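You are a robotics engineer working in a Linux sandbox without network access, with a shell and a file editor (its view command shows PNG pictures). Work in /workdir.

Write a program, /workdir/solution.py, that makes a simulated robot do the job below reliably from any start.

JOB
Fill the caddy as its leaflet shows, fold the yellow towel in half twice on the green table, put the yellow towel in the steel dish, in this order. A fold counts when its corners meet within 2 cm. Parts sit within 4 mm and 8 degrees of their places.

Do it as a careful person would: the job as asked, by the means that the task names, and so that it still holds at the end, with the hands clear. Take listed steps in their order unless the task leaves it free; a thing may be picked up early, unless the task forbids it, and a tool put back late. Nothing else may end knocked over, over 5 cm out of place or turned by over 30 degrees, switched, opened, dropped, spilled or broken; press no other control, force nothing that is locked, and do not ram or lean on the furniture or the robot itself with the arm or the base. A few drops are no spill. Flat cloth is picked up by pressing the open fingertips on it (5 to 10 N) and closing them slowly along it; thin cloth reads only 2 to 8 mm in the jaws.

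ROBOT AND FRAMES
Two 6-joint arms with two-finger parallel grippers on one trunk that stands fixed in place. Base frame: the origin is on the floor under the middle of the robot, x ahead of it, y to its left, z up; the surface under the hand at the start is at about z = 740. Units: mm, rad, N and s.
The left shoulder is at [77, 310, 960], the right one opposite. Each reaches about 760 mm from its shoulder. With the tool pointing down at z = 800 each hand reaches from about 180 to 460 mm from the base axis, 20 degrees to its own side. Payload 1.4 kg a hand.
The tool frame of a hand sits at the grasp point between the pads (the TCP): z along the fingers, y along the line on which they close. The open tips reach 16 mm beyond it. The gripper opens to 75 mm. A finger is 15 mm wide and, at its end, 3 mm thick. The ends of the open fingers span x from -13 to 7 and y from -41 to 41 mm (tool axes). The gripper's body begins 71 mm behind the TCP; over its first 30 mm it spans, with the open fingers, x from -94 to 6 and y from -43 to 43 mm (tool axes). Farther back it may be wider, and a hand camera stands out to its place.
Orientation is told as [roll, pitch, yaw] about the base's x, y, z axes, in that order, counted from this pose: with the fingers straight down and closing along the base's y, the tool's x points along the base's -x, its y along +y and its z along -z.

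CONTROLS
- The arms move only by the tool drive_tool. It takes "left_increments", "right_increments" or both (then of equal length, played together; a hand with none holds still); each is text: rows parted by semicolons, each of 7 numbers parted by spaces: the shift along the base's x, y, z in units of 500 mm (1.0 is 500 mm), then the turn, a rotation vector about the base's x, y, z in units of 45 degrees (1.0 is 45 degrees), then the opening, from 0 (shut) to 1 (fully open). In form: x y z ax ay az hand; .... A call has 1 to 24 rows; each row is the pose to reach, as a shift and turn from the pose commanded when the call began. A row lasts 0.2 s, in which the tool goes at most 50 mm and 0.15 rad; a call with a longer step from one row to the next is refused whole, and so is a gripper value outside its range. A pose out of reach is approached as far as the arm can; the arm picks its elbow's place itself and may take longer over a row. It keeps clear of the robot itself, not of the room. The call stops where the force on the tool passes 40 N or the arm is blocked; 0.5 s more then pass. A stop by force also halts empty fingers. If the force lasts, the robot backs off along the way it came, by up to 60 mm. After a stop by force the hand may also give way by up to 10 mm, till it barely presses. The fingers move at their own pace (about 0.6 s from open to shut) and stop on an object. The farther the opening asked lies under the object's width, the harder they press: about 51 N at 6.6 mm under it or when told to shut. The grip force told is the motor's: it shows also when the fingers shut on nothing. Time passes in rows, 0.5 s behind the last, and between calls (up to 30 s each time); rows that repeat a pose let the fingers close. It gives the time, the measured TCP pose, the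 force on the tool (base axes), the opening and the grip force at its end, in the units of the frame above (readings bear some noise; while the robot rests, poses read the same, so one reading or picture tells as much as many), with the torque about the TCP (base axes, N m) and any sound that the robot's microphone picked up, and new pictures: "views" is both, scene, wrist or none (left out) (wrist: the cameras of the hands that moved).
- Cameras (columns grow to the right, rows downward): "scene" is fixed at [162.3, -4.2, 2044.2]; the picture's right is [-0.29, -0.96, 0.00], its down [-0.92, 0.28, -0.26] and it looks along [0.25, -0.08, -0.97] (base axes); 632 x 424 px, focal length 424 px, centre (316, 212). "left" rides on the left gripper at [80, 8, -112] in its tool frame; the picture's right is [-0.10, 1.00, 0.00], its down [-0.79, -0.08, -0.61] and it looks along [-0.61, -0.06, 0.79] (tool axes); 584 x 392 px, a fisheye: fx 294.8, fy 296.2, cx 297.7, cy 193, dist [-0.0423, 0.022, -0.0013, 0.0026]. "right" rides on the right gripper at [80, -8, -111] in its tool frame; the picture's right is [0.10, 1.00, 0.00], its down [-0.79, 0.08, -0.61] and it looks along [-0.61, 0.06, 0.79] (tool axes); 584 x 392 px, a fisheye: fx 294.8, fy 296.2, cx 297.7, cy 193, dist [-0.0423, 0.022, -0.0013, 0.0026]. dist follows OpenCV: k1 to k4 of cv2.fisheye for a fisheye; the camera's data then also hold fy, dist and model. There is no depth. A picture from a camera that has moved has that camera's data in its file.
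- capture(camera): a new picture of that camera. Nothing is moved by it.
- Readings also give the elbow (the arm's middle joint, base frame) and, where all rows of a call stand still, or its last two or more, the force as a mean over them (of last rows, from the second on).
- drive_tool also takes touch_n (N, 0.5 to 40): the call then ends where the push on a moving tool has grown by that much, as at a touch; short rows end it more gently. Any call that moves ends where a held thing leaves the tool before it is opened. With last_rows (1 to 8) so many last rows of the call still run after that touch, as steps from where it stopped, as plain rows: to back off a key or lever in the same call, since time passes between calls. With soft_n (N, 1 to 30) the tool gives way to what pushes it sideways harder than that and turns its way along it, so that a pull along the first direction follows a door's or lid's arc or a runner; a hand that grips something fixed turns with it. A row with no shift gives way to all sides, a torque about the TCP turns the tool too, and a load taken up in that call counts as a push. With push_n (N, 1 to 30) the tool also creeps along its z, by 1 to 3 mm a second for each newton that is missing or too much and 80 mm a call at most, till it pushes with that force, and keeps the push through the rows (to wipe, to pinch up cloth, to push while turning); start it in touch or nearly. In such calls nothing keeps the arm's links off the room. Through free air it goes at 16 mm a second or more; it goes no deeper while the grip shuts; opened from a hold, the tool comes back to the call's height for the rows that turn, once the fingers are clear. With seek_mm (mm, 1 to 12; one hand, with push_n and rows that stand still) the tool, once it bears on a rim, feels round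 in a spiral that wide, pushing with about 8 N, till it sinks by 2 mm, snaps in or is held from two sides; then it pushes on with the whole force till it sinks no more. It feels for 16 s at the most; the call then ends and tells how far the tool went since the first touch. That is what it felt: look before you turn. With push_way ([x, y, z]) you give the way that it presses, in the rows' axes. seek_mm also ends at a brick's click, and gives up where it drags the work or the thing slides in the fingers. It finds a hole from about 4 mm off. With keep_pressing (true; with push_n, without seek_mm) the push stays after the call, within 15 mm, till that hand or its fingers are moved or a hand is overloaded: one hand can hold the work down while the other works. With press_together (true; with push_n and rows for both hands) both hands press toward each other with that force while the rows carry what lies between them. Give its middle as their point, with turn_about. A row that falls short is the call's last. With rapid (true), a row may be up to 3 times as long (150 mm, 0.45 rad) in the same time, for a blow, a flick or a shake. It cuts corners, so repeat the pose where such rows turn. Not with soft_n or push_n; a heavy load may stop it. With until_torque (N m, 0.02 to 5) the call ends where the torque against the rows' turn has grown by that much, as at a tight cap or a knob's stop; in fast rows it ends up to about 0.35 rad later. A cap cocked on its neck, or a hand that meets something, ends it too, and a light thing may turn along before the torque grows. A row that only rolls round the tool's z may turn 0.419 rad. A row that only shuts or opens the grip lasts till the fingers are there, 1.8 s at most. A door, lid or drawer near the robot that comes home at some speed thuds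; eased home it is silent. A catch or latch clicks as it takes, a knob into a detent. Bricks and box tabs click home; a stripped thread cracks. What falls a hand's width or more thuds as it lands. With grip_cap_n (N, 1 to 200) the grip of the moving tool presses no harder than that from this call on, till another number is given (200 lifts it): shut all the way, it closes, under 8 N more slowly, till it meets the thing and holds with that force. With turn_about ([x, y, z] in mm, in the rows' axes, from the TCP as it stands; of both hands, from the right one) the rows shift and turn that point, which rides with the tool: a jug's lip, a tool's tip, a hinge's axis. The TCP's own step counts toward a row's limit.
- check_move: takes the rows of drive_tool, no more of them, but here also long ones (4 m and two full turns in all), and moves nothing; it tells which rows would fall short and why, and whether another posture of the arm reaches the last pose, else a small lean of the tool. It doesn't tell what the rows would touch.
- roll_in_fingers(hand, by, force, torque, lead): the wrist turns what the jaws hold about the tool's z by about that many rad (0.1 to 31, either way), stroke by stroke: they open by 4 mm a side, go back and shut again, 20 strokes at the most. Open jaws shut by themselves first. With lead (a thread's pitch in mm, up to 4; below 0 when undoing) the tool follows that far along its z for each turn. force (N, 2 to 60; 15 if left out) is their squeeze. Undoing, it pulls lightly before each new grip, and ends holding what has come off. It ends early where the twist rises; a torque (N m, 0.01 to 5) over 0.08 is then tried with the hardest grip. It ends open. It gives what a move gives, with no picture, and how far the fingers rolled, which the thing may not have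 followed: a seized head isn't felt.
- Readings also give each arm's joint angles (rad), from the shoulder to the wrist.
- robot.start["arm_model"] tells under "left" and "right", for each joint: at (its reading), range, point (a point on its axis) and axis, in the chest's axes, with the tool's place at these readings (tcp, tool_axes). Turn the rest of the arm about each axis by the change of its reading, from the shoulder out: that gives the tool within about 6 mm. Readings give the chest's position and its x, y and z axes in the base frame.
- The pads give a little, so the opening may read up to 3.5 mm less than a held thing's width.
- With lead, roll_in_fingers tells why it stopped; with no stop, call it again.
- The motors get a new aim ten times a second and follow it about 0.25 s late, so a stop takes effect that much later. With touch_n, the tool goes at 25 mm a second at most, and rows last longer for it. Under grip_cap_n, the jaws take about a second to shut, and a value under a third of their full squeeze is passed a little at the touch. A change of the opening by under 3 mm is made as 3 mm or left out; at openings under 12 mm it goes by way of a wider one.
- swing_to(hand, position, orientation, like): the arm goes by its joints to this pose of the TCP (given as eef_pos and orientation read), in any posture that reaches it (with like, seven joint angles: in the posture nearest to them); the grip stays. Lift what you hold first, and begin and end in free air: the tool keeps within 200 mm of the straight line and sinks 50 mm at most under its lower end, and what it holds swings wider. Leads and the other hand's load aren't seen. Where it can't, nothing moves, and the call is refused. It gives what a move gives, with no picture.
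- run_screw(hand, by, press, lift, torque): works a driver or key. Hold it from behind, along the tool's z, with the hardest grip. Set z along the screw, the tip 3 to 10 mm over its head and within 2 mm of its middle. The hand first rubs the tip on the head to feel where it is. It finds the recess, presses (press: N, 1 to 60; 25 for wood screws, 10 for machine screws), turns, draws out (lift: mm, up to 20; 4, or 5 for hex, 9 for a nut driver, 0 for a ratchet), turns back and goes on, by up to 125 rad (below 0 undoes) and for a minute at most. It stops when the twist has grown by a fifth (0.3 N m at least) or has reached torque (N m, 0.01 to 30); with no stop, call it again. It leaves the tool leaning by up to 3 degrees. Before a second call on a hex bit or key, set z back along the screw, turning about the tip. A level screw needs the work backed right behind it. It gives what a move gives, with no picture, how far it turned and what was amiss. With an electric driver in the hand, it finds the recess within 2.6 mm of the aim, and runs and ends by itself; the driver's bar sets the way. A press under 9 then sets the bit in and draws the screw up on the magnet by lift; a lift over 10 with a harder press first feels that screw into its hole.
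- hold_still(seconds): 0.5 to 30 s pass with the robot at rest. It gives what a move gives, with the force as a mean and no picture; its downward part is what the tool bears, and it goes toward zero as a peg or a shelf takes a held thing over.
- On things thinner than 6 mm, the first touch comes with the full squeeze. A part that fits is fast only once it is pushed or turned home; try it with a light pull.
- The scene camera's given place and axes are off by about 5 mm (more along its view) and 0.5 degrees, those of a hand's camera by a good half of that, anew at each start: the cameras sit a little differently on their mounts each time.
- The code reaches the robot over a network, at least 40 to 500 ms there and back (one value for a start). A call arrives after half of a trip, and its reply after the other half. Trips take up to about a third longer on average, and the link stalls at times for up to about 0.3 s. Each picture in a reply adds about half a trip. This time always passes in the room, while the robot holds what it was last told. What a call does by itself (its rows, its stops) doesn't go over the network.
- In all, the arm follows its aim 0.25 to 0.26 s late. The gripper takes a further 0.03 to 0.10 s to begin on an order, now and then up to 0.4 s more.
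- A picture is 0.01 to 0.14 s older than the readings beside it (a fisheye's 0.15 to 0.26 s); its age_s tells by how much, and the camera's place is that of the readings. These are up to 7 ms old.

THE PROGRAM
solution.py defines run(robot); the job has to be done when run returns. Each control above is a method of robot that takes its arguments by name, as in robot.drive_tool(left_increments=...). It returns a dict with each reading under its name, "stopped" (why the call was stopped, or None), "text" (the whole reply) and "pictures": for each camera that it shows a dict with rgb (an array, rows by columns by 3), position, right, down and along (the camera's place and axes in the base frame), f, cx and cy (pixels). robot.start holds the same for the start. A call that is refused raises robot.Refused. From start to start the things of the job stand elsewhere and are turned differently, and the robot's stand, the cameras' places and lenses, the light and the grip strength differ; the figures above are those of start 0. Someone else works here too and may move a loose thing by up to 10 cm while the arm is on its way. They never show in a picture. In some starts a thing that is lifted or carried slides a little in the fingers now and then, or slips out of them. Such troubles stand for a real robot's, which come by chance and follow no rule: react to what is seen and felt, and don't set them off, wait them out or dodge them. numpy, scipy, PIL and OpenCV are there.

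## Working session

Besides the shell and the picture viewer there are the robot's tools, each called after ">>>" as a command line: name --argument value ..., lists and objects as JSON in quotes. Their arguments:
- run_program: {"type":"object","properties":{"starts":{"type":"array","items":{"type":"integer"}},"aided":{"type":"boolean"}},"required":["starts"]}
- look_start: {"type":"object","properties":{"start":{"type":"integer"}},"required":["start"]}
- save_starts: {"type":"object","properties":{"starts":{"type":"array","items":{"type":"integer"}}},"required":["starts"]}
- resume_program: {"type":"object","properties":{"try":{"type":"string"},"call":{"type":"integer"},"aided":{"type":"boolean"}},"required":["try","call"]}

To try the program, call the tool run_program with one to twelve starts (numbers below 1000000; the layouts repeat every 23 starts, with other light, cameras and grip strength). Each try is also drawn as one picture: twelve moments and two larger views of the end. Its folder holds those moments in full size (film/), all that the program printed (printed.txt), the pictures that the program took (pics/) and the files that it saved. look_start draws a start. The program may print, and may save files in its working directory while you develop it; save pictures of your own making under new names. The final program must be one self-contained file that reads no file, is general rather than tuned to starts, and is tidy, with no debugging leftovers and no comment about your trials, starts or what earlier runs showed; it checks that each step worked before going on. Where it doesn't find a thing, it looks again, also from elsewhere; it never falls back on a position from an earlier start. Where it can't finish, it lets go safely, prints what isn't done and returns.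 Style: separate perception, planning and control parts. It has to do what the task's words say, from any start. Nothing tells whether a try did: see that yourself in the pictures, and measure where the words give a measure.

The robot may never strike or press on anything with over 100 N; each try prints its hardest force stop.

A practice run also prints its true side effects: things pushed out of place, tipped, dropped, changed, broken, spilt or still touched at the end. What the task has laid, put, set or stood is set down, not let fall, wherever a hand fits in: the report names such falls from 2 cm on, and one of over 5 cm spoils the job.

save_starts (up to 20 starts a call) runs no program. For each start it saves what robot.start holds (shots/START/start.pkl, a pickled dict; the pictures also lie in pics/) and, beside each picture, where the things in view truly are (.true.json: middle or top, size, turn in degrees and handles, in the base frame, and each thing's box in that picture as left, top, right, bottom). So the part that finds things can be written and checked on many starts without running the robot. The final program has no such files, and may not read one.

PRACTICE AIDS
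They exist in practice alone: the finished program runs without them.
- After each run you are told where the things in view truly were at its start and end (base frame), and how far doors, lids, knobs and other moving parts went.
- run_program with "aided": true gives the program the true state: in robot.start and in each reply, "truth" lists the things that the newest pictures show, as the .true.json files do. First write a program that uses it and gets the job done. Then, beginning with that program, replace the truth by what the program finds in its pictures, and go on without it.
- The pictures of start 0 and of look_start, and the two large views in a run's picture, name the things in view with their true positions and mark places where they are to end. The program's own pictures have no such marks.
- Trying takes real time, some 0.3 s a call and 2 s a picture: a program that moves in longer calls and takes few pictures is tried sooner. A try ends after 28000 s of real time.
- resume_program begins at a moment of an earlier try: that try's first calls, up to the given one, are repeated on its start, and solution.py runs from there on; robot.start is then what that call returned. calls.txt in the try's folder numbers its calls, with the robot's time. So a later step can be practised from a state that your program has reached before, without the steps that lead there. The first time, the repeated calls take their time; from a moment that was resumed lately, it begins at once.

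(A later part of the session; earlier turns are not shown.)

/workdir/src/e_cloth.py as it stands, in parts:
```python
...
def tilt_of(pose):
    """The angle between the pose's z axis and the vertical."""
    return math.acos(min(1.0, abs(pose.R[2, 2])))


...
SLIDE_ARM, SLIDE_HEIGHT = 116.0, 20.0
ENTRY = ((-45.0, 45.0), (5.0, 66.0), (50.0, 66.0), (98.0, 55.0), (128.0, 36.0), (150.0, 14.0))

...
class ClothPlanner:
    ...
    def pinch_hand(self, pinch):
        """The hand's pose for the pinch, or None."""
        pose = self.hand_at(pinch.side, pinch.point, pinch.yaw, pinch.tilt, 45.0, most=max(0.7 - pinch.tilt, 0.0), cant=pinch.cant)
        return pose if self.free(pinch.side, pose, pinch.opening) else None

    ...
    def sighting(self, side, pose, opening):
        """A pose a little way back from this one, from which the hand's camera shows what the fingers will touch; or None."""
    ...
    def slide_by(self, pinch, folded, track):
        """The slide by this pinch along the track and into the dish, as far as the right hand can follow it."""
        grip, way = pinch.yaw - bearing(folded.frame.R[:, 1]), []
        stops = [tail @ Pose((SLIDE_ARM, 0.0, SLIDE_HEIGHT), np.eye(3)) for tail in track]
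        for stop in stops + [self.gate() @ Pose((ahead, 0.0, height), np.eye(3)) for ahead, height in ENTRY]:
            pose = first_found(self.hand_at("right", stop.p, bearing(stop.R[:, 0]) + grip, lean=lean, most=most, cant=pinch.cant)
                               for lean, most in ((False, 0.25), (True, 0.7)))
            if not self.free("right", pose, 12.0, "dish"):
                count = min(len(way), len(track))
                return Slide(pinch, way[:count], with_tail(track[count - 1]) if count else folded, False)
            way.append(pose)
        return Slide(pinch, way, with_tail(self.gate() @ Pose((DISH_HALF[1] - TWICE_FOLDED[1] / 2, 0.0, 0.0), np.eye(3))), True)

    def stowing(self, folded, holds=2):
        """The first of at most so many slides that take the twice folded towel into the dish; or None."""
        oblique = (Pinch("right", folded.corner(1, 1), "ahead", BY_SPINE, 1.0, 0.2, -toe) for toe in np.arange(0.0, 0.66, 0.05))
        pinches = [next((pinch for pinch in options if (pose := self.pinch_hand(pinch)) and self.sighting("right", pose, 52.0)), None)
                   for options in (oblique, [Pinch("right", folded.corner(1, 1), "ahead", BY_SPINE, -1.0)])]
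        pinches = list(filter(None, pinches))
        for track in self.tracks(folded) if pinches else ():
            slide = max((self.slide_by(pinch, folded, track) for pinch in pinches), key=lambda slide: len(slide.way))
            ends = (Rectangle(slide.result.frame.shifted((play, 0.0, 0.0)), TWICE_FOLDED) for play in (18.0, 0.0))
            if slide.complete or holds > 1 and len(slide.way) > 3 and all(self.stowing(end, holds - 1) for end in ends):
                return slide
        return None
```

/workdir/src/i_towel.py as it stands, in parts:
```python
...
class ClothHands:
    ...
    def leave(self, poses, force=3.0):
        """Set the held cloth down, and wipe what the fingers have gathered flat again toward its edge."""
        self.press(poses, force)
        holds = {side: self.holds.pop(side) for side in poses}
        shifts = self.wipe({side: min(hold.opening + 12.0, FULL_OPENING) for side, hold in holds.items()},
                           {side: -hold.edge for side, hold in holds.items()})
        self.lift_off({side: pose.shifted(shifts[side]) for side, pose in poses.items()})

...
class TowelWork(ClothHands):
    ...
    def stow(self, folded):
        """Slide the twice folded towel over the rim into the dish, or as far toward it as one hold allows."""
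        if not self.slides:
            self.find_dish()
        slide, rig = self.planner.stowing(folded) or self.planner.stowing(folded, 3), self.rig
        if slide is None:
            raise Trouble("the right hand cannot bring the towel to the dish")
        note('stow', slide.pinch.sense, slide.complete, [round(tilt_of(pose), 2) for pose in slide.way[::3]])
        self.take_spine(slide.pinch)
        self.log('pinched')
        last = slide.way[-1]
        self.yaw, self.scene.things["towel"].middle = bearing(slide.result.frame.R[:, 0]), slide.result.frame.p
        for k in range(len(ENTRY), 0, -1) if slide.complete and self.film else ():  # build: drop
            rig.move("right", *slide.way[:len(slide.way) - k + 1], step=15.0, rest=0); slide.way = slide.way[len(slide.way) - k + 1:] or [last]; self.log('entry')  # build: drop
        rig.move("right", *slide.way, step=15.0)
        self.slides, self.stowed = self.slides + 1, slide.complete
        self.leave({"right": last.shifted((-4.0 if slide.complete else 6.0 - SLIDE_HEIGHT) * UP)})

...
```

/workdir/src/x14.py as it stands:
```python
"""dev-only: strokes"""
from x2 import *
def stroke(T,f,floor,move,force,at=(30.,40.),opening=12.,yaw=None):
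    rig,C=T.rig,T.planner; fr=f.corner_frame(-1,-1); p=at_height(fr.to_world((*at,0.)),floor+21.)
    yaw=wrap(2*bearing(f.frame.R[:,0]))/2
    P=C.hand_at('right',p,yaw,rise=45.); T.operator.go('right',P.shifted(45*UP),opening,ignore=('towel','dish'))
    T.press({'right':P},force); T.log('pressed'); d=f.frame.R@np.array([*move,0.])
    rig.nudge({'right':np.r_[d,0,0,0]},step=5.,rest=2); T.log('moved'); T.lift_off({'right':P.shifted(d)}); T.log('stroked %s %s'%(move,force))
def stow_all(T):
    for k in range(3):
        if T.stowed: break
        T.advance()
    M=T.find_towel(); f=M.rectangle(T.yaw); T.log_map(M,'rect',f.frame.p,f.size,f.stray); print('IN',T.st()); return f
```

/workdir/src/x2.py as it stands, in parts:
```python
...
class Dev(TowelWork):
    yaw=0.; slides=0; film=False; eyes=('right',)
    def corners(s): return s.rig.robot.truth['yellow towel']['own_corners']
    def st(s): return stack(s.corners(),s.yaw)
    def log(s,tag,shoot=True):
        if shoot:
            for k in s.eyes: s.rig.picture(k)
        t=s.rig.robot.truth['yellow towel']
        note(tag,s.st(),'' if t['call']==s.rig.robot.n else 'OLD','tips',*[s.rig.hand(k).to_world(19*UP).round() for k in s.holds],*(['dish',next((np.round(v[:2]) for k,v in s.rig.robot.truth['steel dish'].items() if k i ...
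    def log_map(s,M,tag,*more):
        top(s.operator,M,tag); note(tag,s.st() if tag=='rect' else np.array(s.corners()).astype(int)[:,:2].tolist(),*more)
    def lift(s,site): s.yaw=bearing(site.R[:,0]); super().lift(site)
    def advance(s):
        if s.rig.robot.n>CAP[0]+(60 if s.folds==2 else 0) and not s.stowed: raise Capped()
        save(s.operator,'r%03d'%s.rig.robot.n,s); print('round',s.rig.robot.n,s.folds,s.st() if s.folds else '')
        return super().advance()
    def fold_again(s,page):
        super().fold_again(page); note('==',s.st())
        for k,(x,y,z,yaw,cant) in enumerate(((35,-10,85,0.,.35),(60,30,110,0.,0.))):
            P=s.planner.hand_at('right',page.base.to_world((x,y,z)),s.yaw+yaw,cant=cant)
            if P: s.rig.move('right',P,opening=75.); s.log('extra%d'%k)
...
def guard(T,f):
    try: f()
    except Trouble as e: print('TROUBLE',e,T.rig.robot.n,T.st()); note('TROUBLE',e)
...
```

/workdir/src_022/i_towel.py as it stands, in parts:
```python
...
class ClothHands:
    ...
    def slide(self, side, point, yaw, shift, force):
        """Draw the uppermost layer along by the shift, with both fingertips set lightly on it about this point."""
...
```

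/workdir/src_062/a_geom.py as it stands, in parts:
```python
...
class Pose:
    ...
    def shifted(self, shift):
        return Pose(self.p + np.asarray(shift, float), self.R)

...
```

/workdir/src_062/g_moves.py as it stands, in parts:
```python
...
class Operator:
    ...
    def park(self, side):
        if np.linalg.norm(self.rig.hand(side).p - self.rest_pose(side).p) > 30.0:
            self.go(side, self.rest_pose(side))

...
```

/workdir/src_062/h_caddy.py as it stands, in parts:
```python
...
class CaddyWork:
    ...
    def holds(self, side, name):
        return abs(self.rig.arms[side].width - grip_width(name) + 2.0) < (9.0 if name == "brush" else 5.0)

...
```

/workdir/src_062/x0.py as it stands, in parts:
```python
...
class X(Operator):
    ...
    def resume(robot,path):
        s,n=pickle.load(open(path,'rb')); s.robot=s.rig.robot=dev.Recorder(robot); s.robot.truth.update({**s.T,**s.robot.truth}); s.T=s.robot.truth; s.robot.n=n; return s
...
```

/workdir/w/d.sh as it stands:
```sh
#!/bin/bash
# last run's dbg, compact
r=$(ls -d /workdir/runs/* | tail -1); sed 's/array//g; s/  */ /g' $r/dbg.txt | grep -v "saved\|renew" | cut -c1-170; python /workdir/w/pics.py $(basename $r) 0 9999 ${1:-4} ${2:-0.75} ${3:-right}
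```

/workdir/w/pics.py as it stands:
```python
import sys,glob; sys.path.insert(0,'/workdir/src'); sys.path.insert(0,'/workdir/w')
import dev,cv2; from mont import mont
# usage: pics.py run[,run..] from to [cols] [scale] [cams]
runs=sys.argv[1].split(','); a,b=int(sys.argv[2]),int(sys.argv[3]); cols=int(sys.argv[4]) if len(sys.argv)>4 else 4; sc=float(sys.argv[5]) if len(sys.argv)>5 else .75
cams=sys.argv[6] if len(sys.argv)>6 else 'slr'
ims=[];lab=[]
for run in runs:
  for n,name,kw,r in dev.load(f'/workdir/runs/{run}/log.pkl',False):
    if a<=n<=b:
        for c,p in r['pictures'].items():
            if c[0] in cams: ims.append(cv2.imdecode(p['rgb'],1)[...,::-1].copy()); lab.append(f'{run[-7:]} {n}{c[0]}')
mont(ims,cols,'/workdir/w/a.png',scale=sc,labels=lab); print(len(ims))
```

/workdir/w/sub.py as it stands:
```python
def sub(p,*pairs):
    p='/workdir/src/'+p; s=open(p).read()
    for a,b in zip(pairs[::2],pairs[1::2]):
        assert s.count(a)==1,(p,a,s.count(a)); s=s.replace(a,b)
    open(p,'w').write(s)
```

>>> resume_program --try "062_start67" --call 334 --aided true

```text
start 67: the program ran to its end; ended at 708 s after 114 calls; force stops 0; side effects: none; picture: runs/072_start67/film.png
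truly, at the start (base frame, mm): wooden caddy middle [292.0, 138.0, 752.0], turned -81.0 degrees; lather bowl middle [388.0, 316.0, 761.0], turned 86.0 degrees; lather brush middle [448.0, 121.0, 785.0], turned 49.0 degrees; wax stick middle [407.0, 28.0, 768.0], turned 94.0 degrees; aftershave flask middle [590.0, 125.0, 785.0], turned 165.0 degrees; talc shaker middle [536.0, 60.0, 777.0], turned -19.0 degrees; beard oil middle [608.0, 265.0, 772.0], turned -174.0 degrees; soap cake middle [510.0, 186.0, 753.0], turned -7.0 degrees; bowl lid middle [531.0, 268.0, 753.0], turned -59.0 degrees; yellow towel middle [463.0, -144.0, 759.0], its own corners [[495.0, -80.0, 743.0], [361.0, -169.0, 752.0], [439.0, -304.0, 743.0], [578.0, -139.0, 745.0]], 33% lying open; green table top [560.0, -150.0, 740.0], turned -90.0 degrees; steel dish top [395.0, -535.0, 744.0], turned -90.0 degrees; steel dish middle [395.0, -535.0, 755.0], turned -90.0 degrees
truly, at the end (base frame, mm): wooden caddy middle [299.0, 266.0, 752.0], turned -91.0 degrees; lather bowl middle [288.0, 332.0, 768.0], turned 42.0 degrees; lather brush middle [319.0, 269.0, 792.0], turned 16.0 degrees; wax stick middle [270.0, 270.0, 775.0], turned 106.0 degrees; aftershave flask middle [316.0, 223.0, 792.0], turned 139.0 degrees; talc shaker middle [281.0, 180.0, 784.0], turned -50.0 degrees; beard oil middle [264.0, 226.0, 779.0], turned 103.0 degrees; bowl lid middle [288.0, 332.0, 796.0], turned -91.0 degrees; yellow towel middle [375.0, -523.0, 756.0], its own corners [[469.0, -467.0, 770.0], [454.0, -440.0, 757.0], [451.0, -439.0, 752.0], [459.0, -440.0, 747.0]], 28% lying open; green table top [560.0, -150.0, 740.0], turned -90.0 degrees; steel dish top [395.0, -538.0, 744.0], turned -90.0 degrees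; steel dish middle [395.0, -538.0, 755.0], turned -90.0 degrees; label feeder middle [441.0, 830.0, 777.0], turned -90.0 degrees
round 335 2 four 3210[296,-189,744] [6,-4,3] [2,-4,9] [8,10,24] max 15
round 363 2 four 3210[428,-109,744] [6,-4,3] [0,-3,8] [2,16,24] max 20
IN four 3210[477,-459,747] [9,-2,5] [5,-1,11] [-7,28,23] max 34
END four 3210[459,-440,747] [8,-1,5] [5,0,10] [-11,27,23] max 33
```

```bash
cd /workdir; w/d.sh 5 0.6 right | tail -n +9; python w/pics.py $(basename $(ls -d runs/* | tail -1)) 378 9999 5 0.6 right
```

```text
372 edge right [ 0.1 -0. 0. ]
378 pinch right 52.0 10.0 tilt 15.73 width 8.4
380 pinched four 3210[430,-110,744] [7,-5,3] [1,-3,8] [6,16,23] max 21 tips [ 486. -222. 769.] dish [ 395. -535.]
384 entry four 3210[478,-280,744] [7,-4,4] [1,-2,8] [4,18,23] max 22 tips [ 384. -382. 782.] dish [ 395. -535.]
387 entry four 3210[479,-342,744] [7,-5,4] [1,-2,8] [1,17,21] max 23 tips [ 386. -432. 806.] dish [ 395. -535.]
390 entry four 3210[479,-380,743] [8,-2,5] [3,0,10] [-4,16,40] max 21 tips [ 384. -477. 808.] dish [ 395. -535.]
393 entry four 3210[478,-433,753] [9,0,12] [5,-1,20] [-7,24,20] max 28 tips [ 383. -526. 796.] dish [ 395. -535.]
396 entry four 3210[478,-449,747] [9,-2,5] [5,-3,11] [-6,24,24] max 30 tips [ 382. -555. 778.] dish [ 395. -535.]
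399 entry four 3210[476,-462,747] [9,-1,5] [5,-2,11] [-6,25,23] max 30 tips [ 381. -576. 762.] dish [ 395. -535.]
409 rect four 3210[477,-459,747] [9,-2,5] [5,-1,11] [-7,28,23] max 34 [ 373.2 -537.2 750. ] [204. 155.] 7.36
416 pressed four 3210[476,-459,747] [8,-2,5] [4,-1,11] [-7,29,24] max 34 tips dish [ 395. -538.]
419 moved four 3210[473,-451,747] [9,-2,5] [5,-1,11] [-7,31,25] max 36 tips dish [ 395. -538.]
422 stroked (0.0, -12.0) 1.5 four 3210[471,-450,747] [8,-2,5] [5,-1,11] [-9,27,23] max 33 tips dish [ 395. -538.]
429 pressed four 3210[470,-449,747] [9,-2,5] [5,-1,11] [-7,31,26] max 36 tips dish [ 395. -538.]
432 moved four 3210[469,-444,747] [9,-1,5] [5,0,11] [-7,32,26] max 36 tips dish [ 395. -538.]
435 stroked (0.0, -12.0) 3.0 four 3210[467,-443,747] [9,-2,5] [5,-1,10] [-9,27,23] max 34 tips dish [ 395. -538.]
442 pressed four 3210[466,-443,747] [8,-2,5] [5,-1,10] [-10,27,24] max 34 tips dish [ 395. -538.]
445 moved four 3210[459,-441,747] [8,-1,5] [4,0,10] [-9,30,25] max 35 tips dish [ 395. -538.]
448 stroked (10.0, 0.0) 1.5 four 3210[459,-440,747] [8,-1,5] [5,0,10] [-11,27,23] max 33 tips dish [ 395. -538.]
26
17
```

View /workdir/w/a.png

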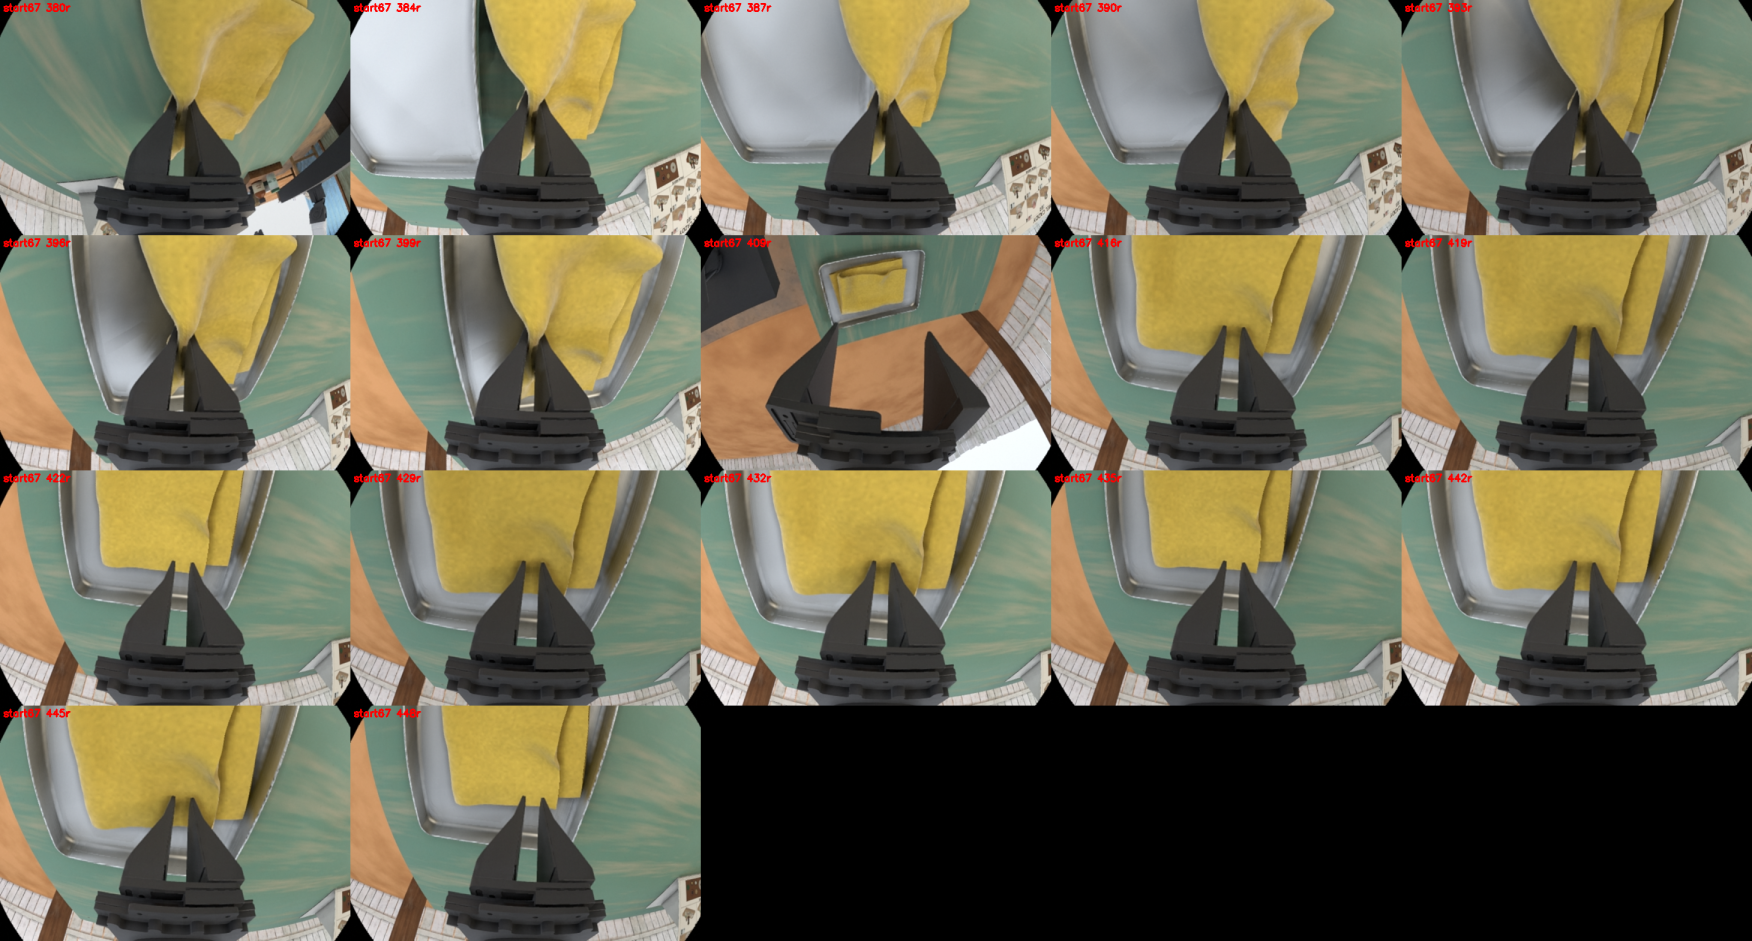

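```bash
cd /workdir; python - <<'E'
import sys; sys.path.insert(0,'w')
from sub import sub
sub('e_cloth.py','ENTRY = ((-45.0, 45.0), (5.0, 66.0), (50.0, 66.0), (98.0, 55.0), (128.0, 36.0), (150.0, 14.0))','ENTRY = ((-45.0, 45.0), (5.0, 64.0), (45.0, 58.0), (70.0, 38.0), (92.0, 18.0), (120.0, 14.0), (152.0, 14.0))',
'''BY_SPINE, 1.0, 0.2, -toe) for toe in np.arange(0.0, 0.66, 0.05))''','''BY_SPINE, 1.0, 0.0, -toe) for toe in np.arange(0.0, 0.66, 0.05))''',
'''if (pose := self.pinch_hand(pinch)) and self.sighting("right", pose, 52.0)), None)''','''if (pose := self.pinch_hand(pinch)) and tilt_of(pose) < 0.35 and self.sighting("right", pose, 52.0)), None)''',
'((False, 0.25), (True, 0.7))','((False, 0.3), (True, 0.7), (False, 0.6))')
sub('i_towel.py','''        self.leave({"right": last.shifted((-4.0 if slide.complete''','''        self.holds["right"].edge *= self.wiping
        self.leave({"right": last.shifted((-4.0 if slide.complete''')
sub('x2.py','slides=0;','slides=0; wiping=-1.;')
E
cd /tmp/rp; python t1.py | cut -c1-150 | tail -36 | awk 'NR%3==1 || NR%3==2'; cd /workdir; cat > solution.py <<'E'
import sys; sys.path.insert(0,'/workdir/src')
from x14 import *
def run(robot):
    op,T=resume(robot,'/workdir/runs/062_start67/state_r334.pkl'); T.film=True; T.wiping=0.; op.park('left')
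    guard(T,lambda: stow_all(T)); print('END',T.st())
E
```

```text
0 0 [(1.0, 29, 0.35, [392.0, -583.0], (3.1)), 'ok'] 0.2
0 0 [(1.0, 28, 0.58, [391.0, -582.0], (3.1)), 'ok'] 0.2
50 0 [(1.0, 26, 0.35, [441.0, -582.0], (3.1)), 'ok'] 0.2
50 0 [(1.0, 28, 0.53, [440.0, -582.0], (3.1)), 'ok'] 0.2
0 -50 [(1.0, 31, 0.35, [391.0, -632.0], (3.1)), 'ok'] 0.2
0 -50 [(1.0, 30, 0.58, [391.0, -632.0], (3.1)), 'ok'] 0.2
0 150 [(1.0, 30, 0.35, [392.0, -433.0], (3.1)), 'ok'] 0.2
0 150 [(1.0, 31, 0.58, [391.0, -432.0], (3.1)), 'ok'] 0.2
-100 -100 [(-1.0, 13, 0.49, [470.0, -255.0], -2.2), (1.0, 25, 0.19, [293.0, -683.0], (3.1)), 'ok'] 0.2
-100 -100 [(-1.0, 22, 0.2, [491.0, -256.0], -2.0), (1.0, 24, 0.19, [293.0, -683.0], (3.1)), 'ok'] 0.3
-50 50 [(1.0, 27, 0.44, [342.0, -533.0], (3.1)), 'ok'] 0.2
-50 50 [(1.0, 32, 0.44, [341.0, -532.0], (3.1)), 'ok'] 0.2
-100 0 [(1.0, 30, 0.35, [292.0, -583.0], (3.1)), 'ok'] 0.1
-100 0 [(1.0, 33, 0.53, [291.0, -582.0], (3.1)), 'ok'] 0.2
0 50 [(1.0, 27, 0.35, [392.0, -533.0], (3.1)), 'ok'] 0.2
0 50 [(1.0, 28, 0.58, [391.0, -532.0], (3.1)), 'ok'] 0.2
50 100 [(1.0, 25, 0.35, [442.0, -483.0], (3.1)), 'ok'] 0.2
50 100 [(1.0, 30, 0.53, [441.0, -482.0], (3.1)), 'ok'] 0.2
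0 -100 [(1.0, 33, 0.35, [388.0, -681.0], (3.1)), 'ok'] 0.2
0 -100 [(1.0, 32, 0.58, [388.0, -680.0], (3.1)), 'ok'] 0.2
0 100 [(1.0, 26, 0.35, [392.0, -483.0], (3.1)), 'ok'] 0.2
0 100 [(1.0, 30, 0.58, [391.0, -482.0], (3.1)), 'ok'] 0.2
-50 0 [(1.0, 29, 0.44, [342.0, -583.0], (3.1)), 'ok'] 0.2
-50 0 [(1.0, 32, 0.44, [341.0, -582.0], (3.1)), 'ok'] 0.2
```

>>> resume_program --try "062_start67" --call 334 --aided true

```text
start 67: the program ran to its end; ended at 634 s after 53 calls; force stops 0; side effects: none; picture: runs/073_start67/film.png
truly, at the start (base frame, mm): wooden caddy middle [292.0, 138.0, 752.0], turned -81.0 degrees; lather bowl middle [388.0, 316.0, 761.0], turned 86.0 degrees; lather brush middle [448.0, 121.0, 785.0], turned 49.0 degrees; wax stick middle [407.0, 28.0, 768.0], turned 94.0 degrees; aftershave flask middle [590.0, 125.0, 785.0], turned 165.0 degrees; talc shaker middle [536.0, 60.0, 777.0], turned -19.0 degrees; beard oil middle [608.0, 265.0, 772.0], turned -174.0 degrees; soap cake middle [510.0, 186.0, 753.0], turned -7.0 degrees; bowl lid middle [531.0, 268.0, 753.0], turned -59.0 degrees; yellow towel middle [463.0, -144.0, 759.0], its own corners [[495.0, -80.0, 743.0], [361.0, -169.0, 752.0], [439.0, -304.0, 743.0], [578.0, -139.0, 745.0]], 33% lying open; green table top [560.0, -150.0, 740.0], turned -90.0 degrees; steel dish top [395.0, -535.0, 744.0], turned -90.0 degrees; steel dish middle [395.0, -535.0, 755.0], turned -90.0 degrees
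truly, at the end (base frame, mm): wooden caddy middle [299.0, 266.0, 752.0], turned -91.0 degrees; lather bowl middle [288.0, 332.0, 768.0], turned 42.0 degrees; lather brush middle [319.0, 269.0, 792.0], turned 16.0 degrees; wax stick middle [270.0, 270.0, 775.0], turned 106.0 degrees; aftershave flask middle [316.0, 223.0, 792.0], turned 139.0 degrees; talc shaker middle [281.0, 180.0, 784.0], turned -50.0 degrees; beard oil middle [264.0, 226.0, 779.0], turned 103.0 degrees; bowl lid middle [288.0, 332.0, 796.0], turned -91.0 degrees; yellow towel middle [397.0, -521.0, 756.0], its own corners [[500.0, -504.0, 771.0], [510.0, -486.0, 755.0], [501.0, -480.0, 753.0], [505.0, -479.0, 747.0]], 26% lying open; green table top [560.0, -150.0, 740.0], turned -90.0 degrees; steel dish top [395.0, -535.0, 744.0], turned -90.0 degrees; steel dish middle [395.0, -535.0, 755.0], turned -90.0 degrees; label feeder middle [441.0, 830.0, 777.0], turned -90.0 degrees
round 335 2 four 3210[296,-189,744] [6,-4,3] [2,-4,9] [8,10,24] max 15
IN four 3210[505,-479,747] [4,1,6] [-5,7,8] [4,25,24] max 25
END four 3210[505,-479,747] [4,1,6] [-5,7,8] [4,25,24] max 25
```

```bash
cd /workdir; w/d.sh 5 0.6 right
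```

```text
338 rect four 3210[296,-189,744] [6,-4,3] [2,-4,9] [8,10,24] max 15 2 (([ 384.8, -122. , 743. ]), -0.03, ([200.3, 149.4]), 3)
344 dish [ 383.5 -537. 755. ] [ 379.6 -537.4 755. ]
344 stow 1.0 True [0.35, 0.19, 0.19, 0.2, 0.19, 0.19, 0.19, 0.19, 0.19, 0.19]
347 edge right [-0.2 -6.6 0. ]
353 pinch right 52.0 10.0 tilt 13.84 width 7.6
355 pinched four 3210[293,-173,744] [5,-6,3] [-3,-3,7] [1,13,23] max 19 tips [372. -90. 762.] dish [ 395. -535.]
359 entry four 3210[501,-315,744] [5,-6,3] [-4,-1,7] [3,15,23] max 21 tips [ 385. -384. 782.] dish [ 395. -535.]
362 entry four 3210[497,-371,743] [5,-6,4] [-3,-1,8] [5,11,26] max 17 tips [ 383. -434. 805.] dish [ 395. -535.]
365 entry four 3210[504,-405,758] [5,-2,7] [-4,5,15] [3,18,36] max 20 tips [ 383. -473. 800.] dish [ 395. -535.]
368 entry four 3120[506,-436,764] [-6,8,7] [3,3,7] [3,28,12] max 28 tips [ 382. -499. 781.] dish [ 395. -535.]
371 entry four 3210[500,-437,750] [4,2,6] [-5,6,8] [2,25,21] max 25 tips [ 382. -521. 763.] dish [ 395. -535.]
374 entry four 3210[500,-462,747] [4,0,6] [-5,6,9] [4,23,24] max 24 tips [ 382. -547. 761.] dish [ 395. -535.]
377 entry four 3210[500,-493,747] [4,1,6] [-6,7,9] [4,24,24] max 25 tips [ 381. -578. 761.] dish [ 395. -535.]
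387 rect four 3210[505,-479,747] [4,1,6] [-5,7,8] [4,25,24] max 25 [ 385.3 -525.8 750. ] [206. 149.2] 6.42
14
```

View /workdir/w/a.png

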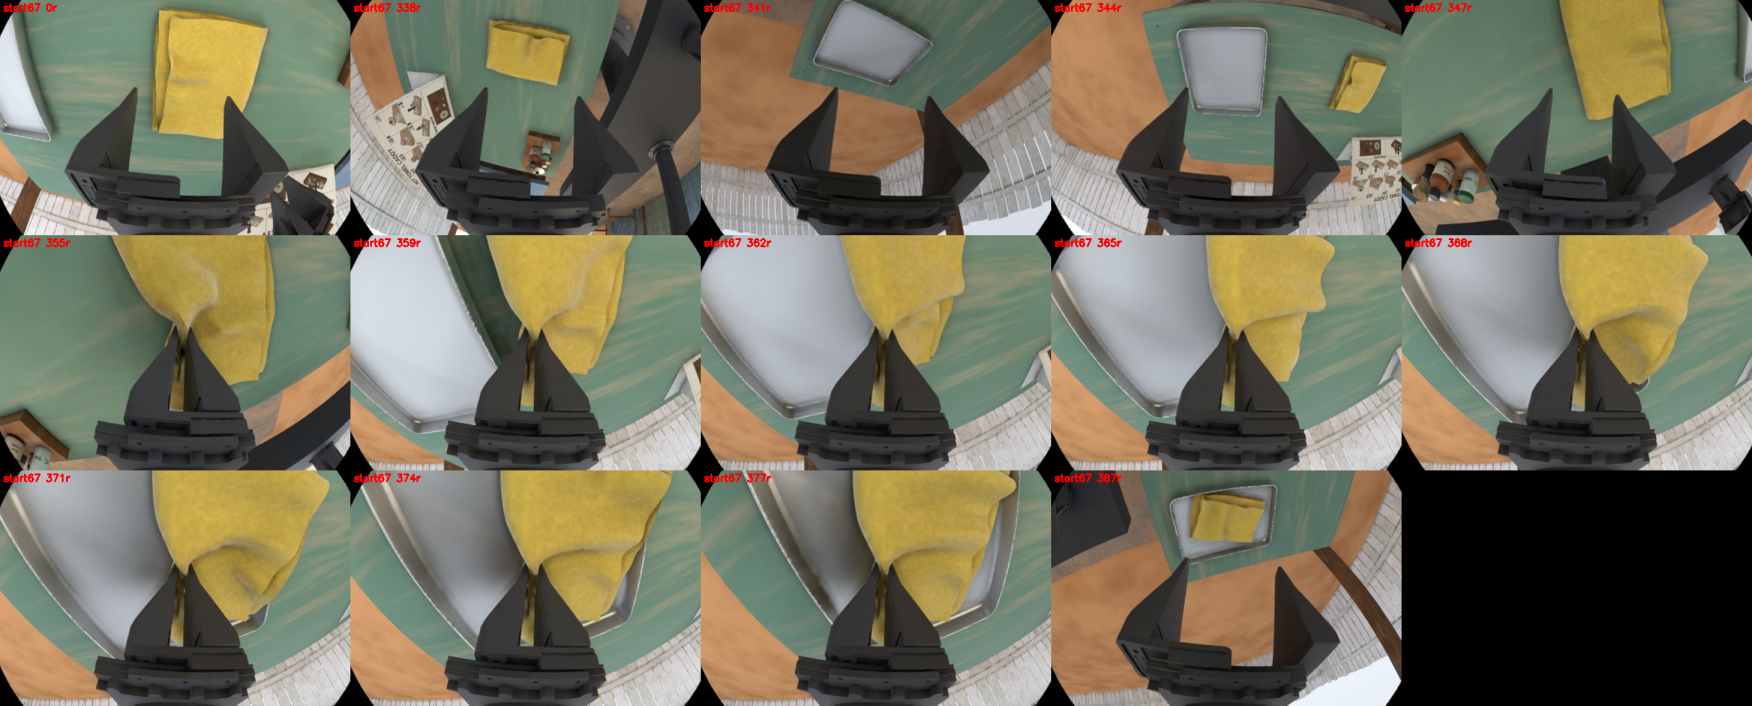

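```bash
cd /workdir; ls; wc -l src/*.py
```

```text
old
pics
runs
shots
solution.py
src
src_019
src_022
src_031
src_040
src_058
src_062
start0
w
   218 src/a_geom.py
   502 src/b_calib.py
   359 src/c_things.py
   143 src/d_scene.py
   274 src/d_towel.py
    36 src/dev.py
   543 src/e_cloth.py
   172 src/e_space.py
   179 src/e_transfer.py
   163 src/f_rig.py
   107 src/g_moves.py
   342 src/h_caddy.py
   553 src/i_towel.py
    51 src/j_job.py
    46 src/m0.py
   101 src/x0.py
    51 src/x1.py
    44 src/x11.py
    38 src/x12.py
    28 src/x13.py
    13 src/x14.py
    63 src/x2.py
  4026 total
```

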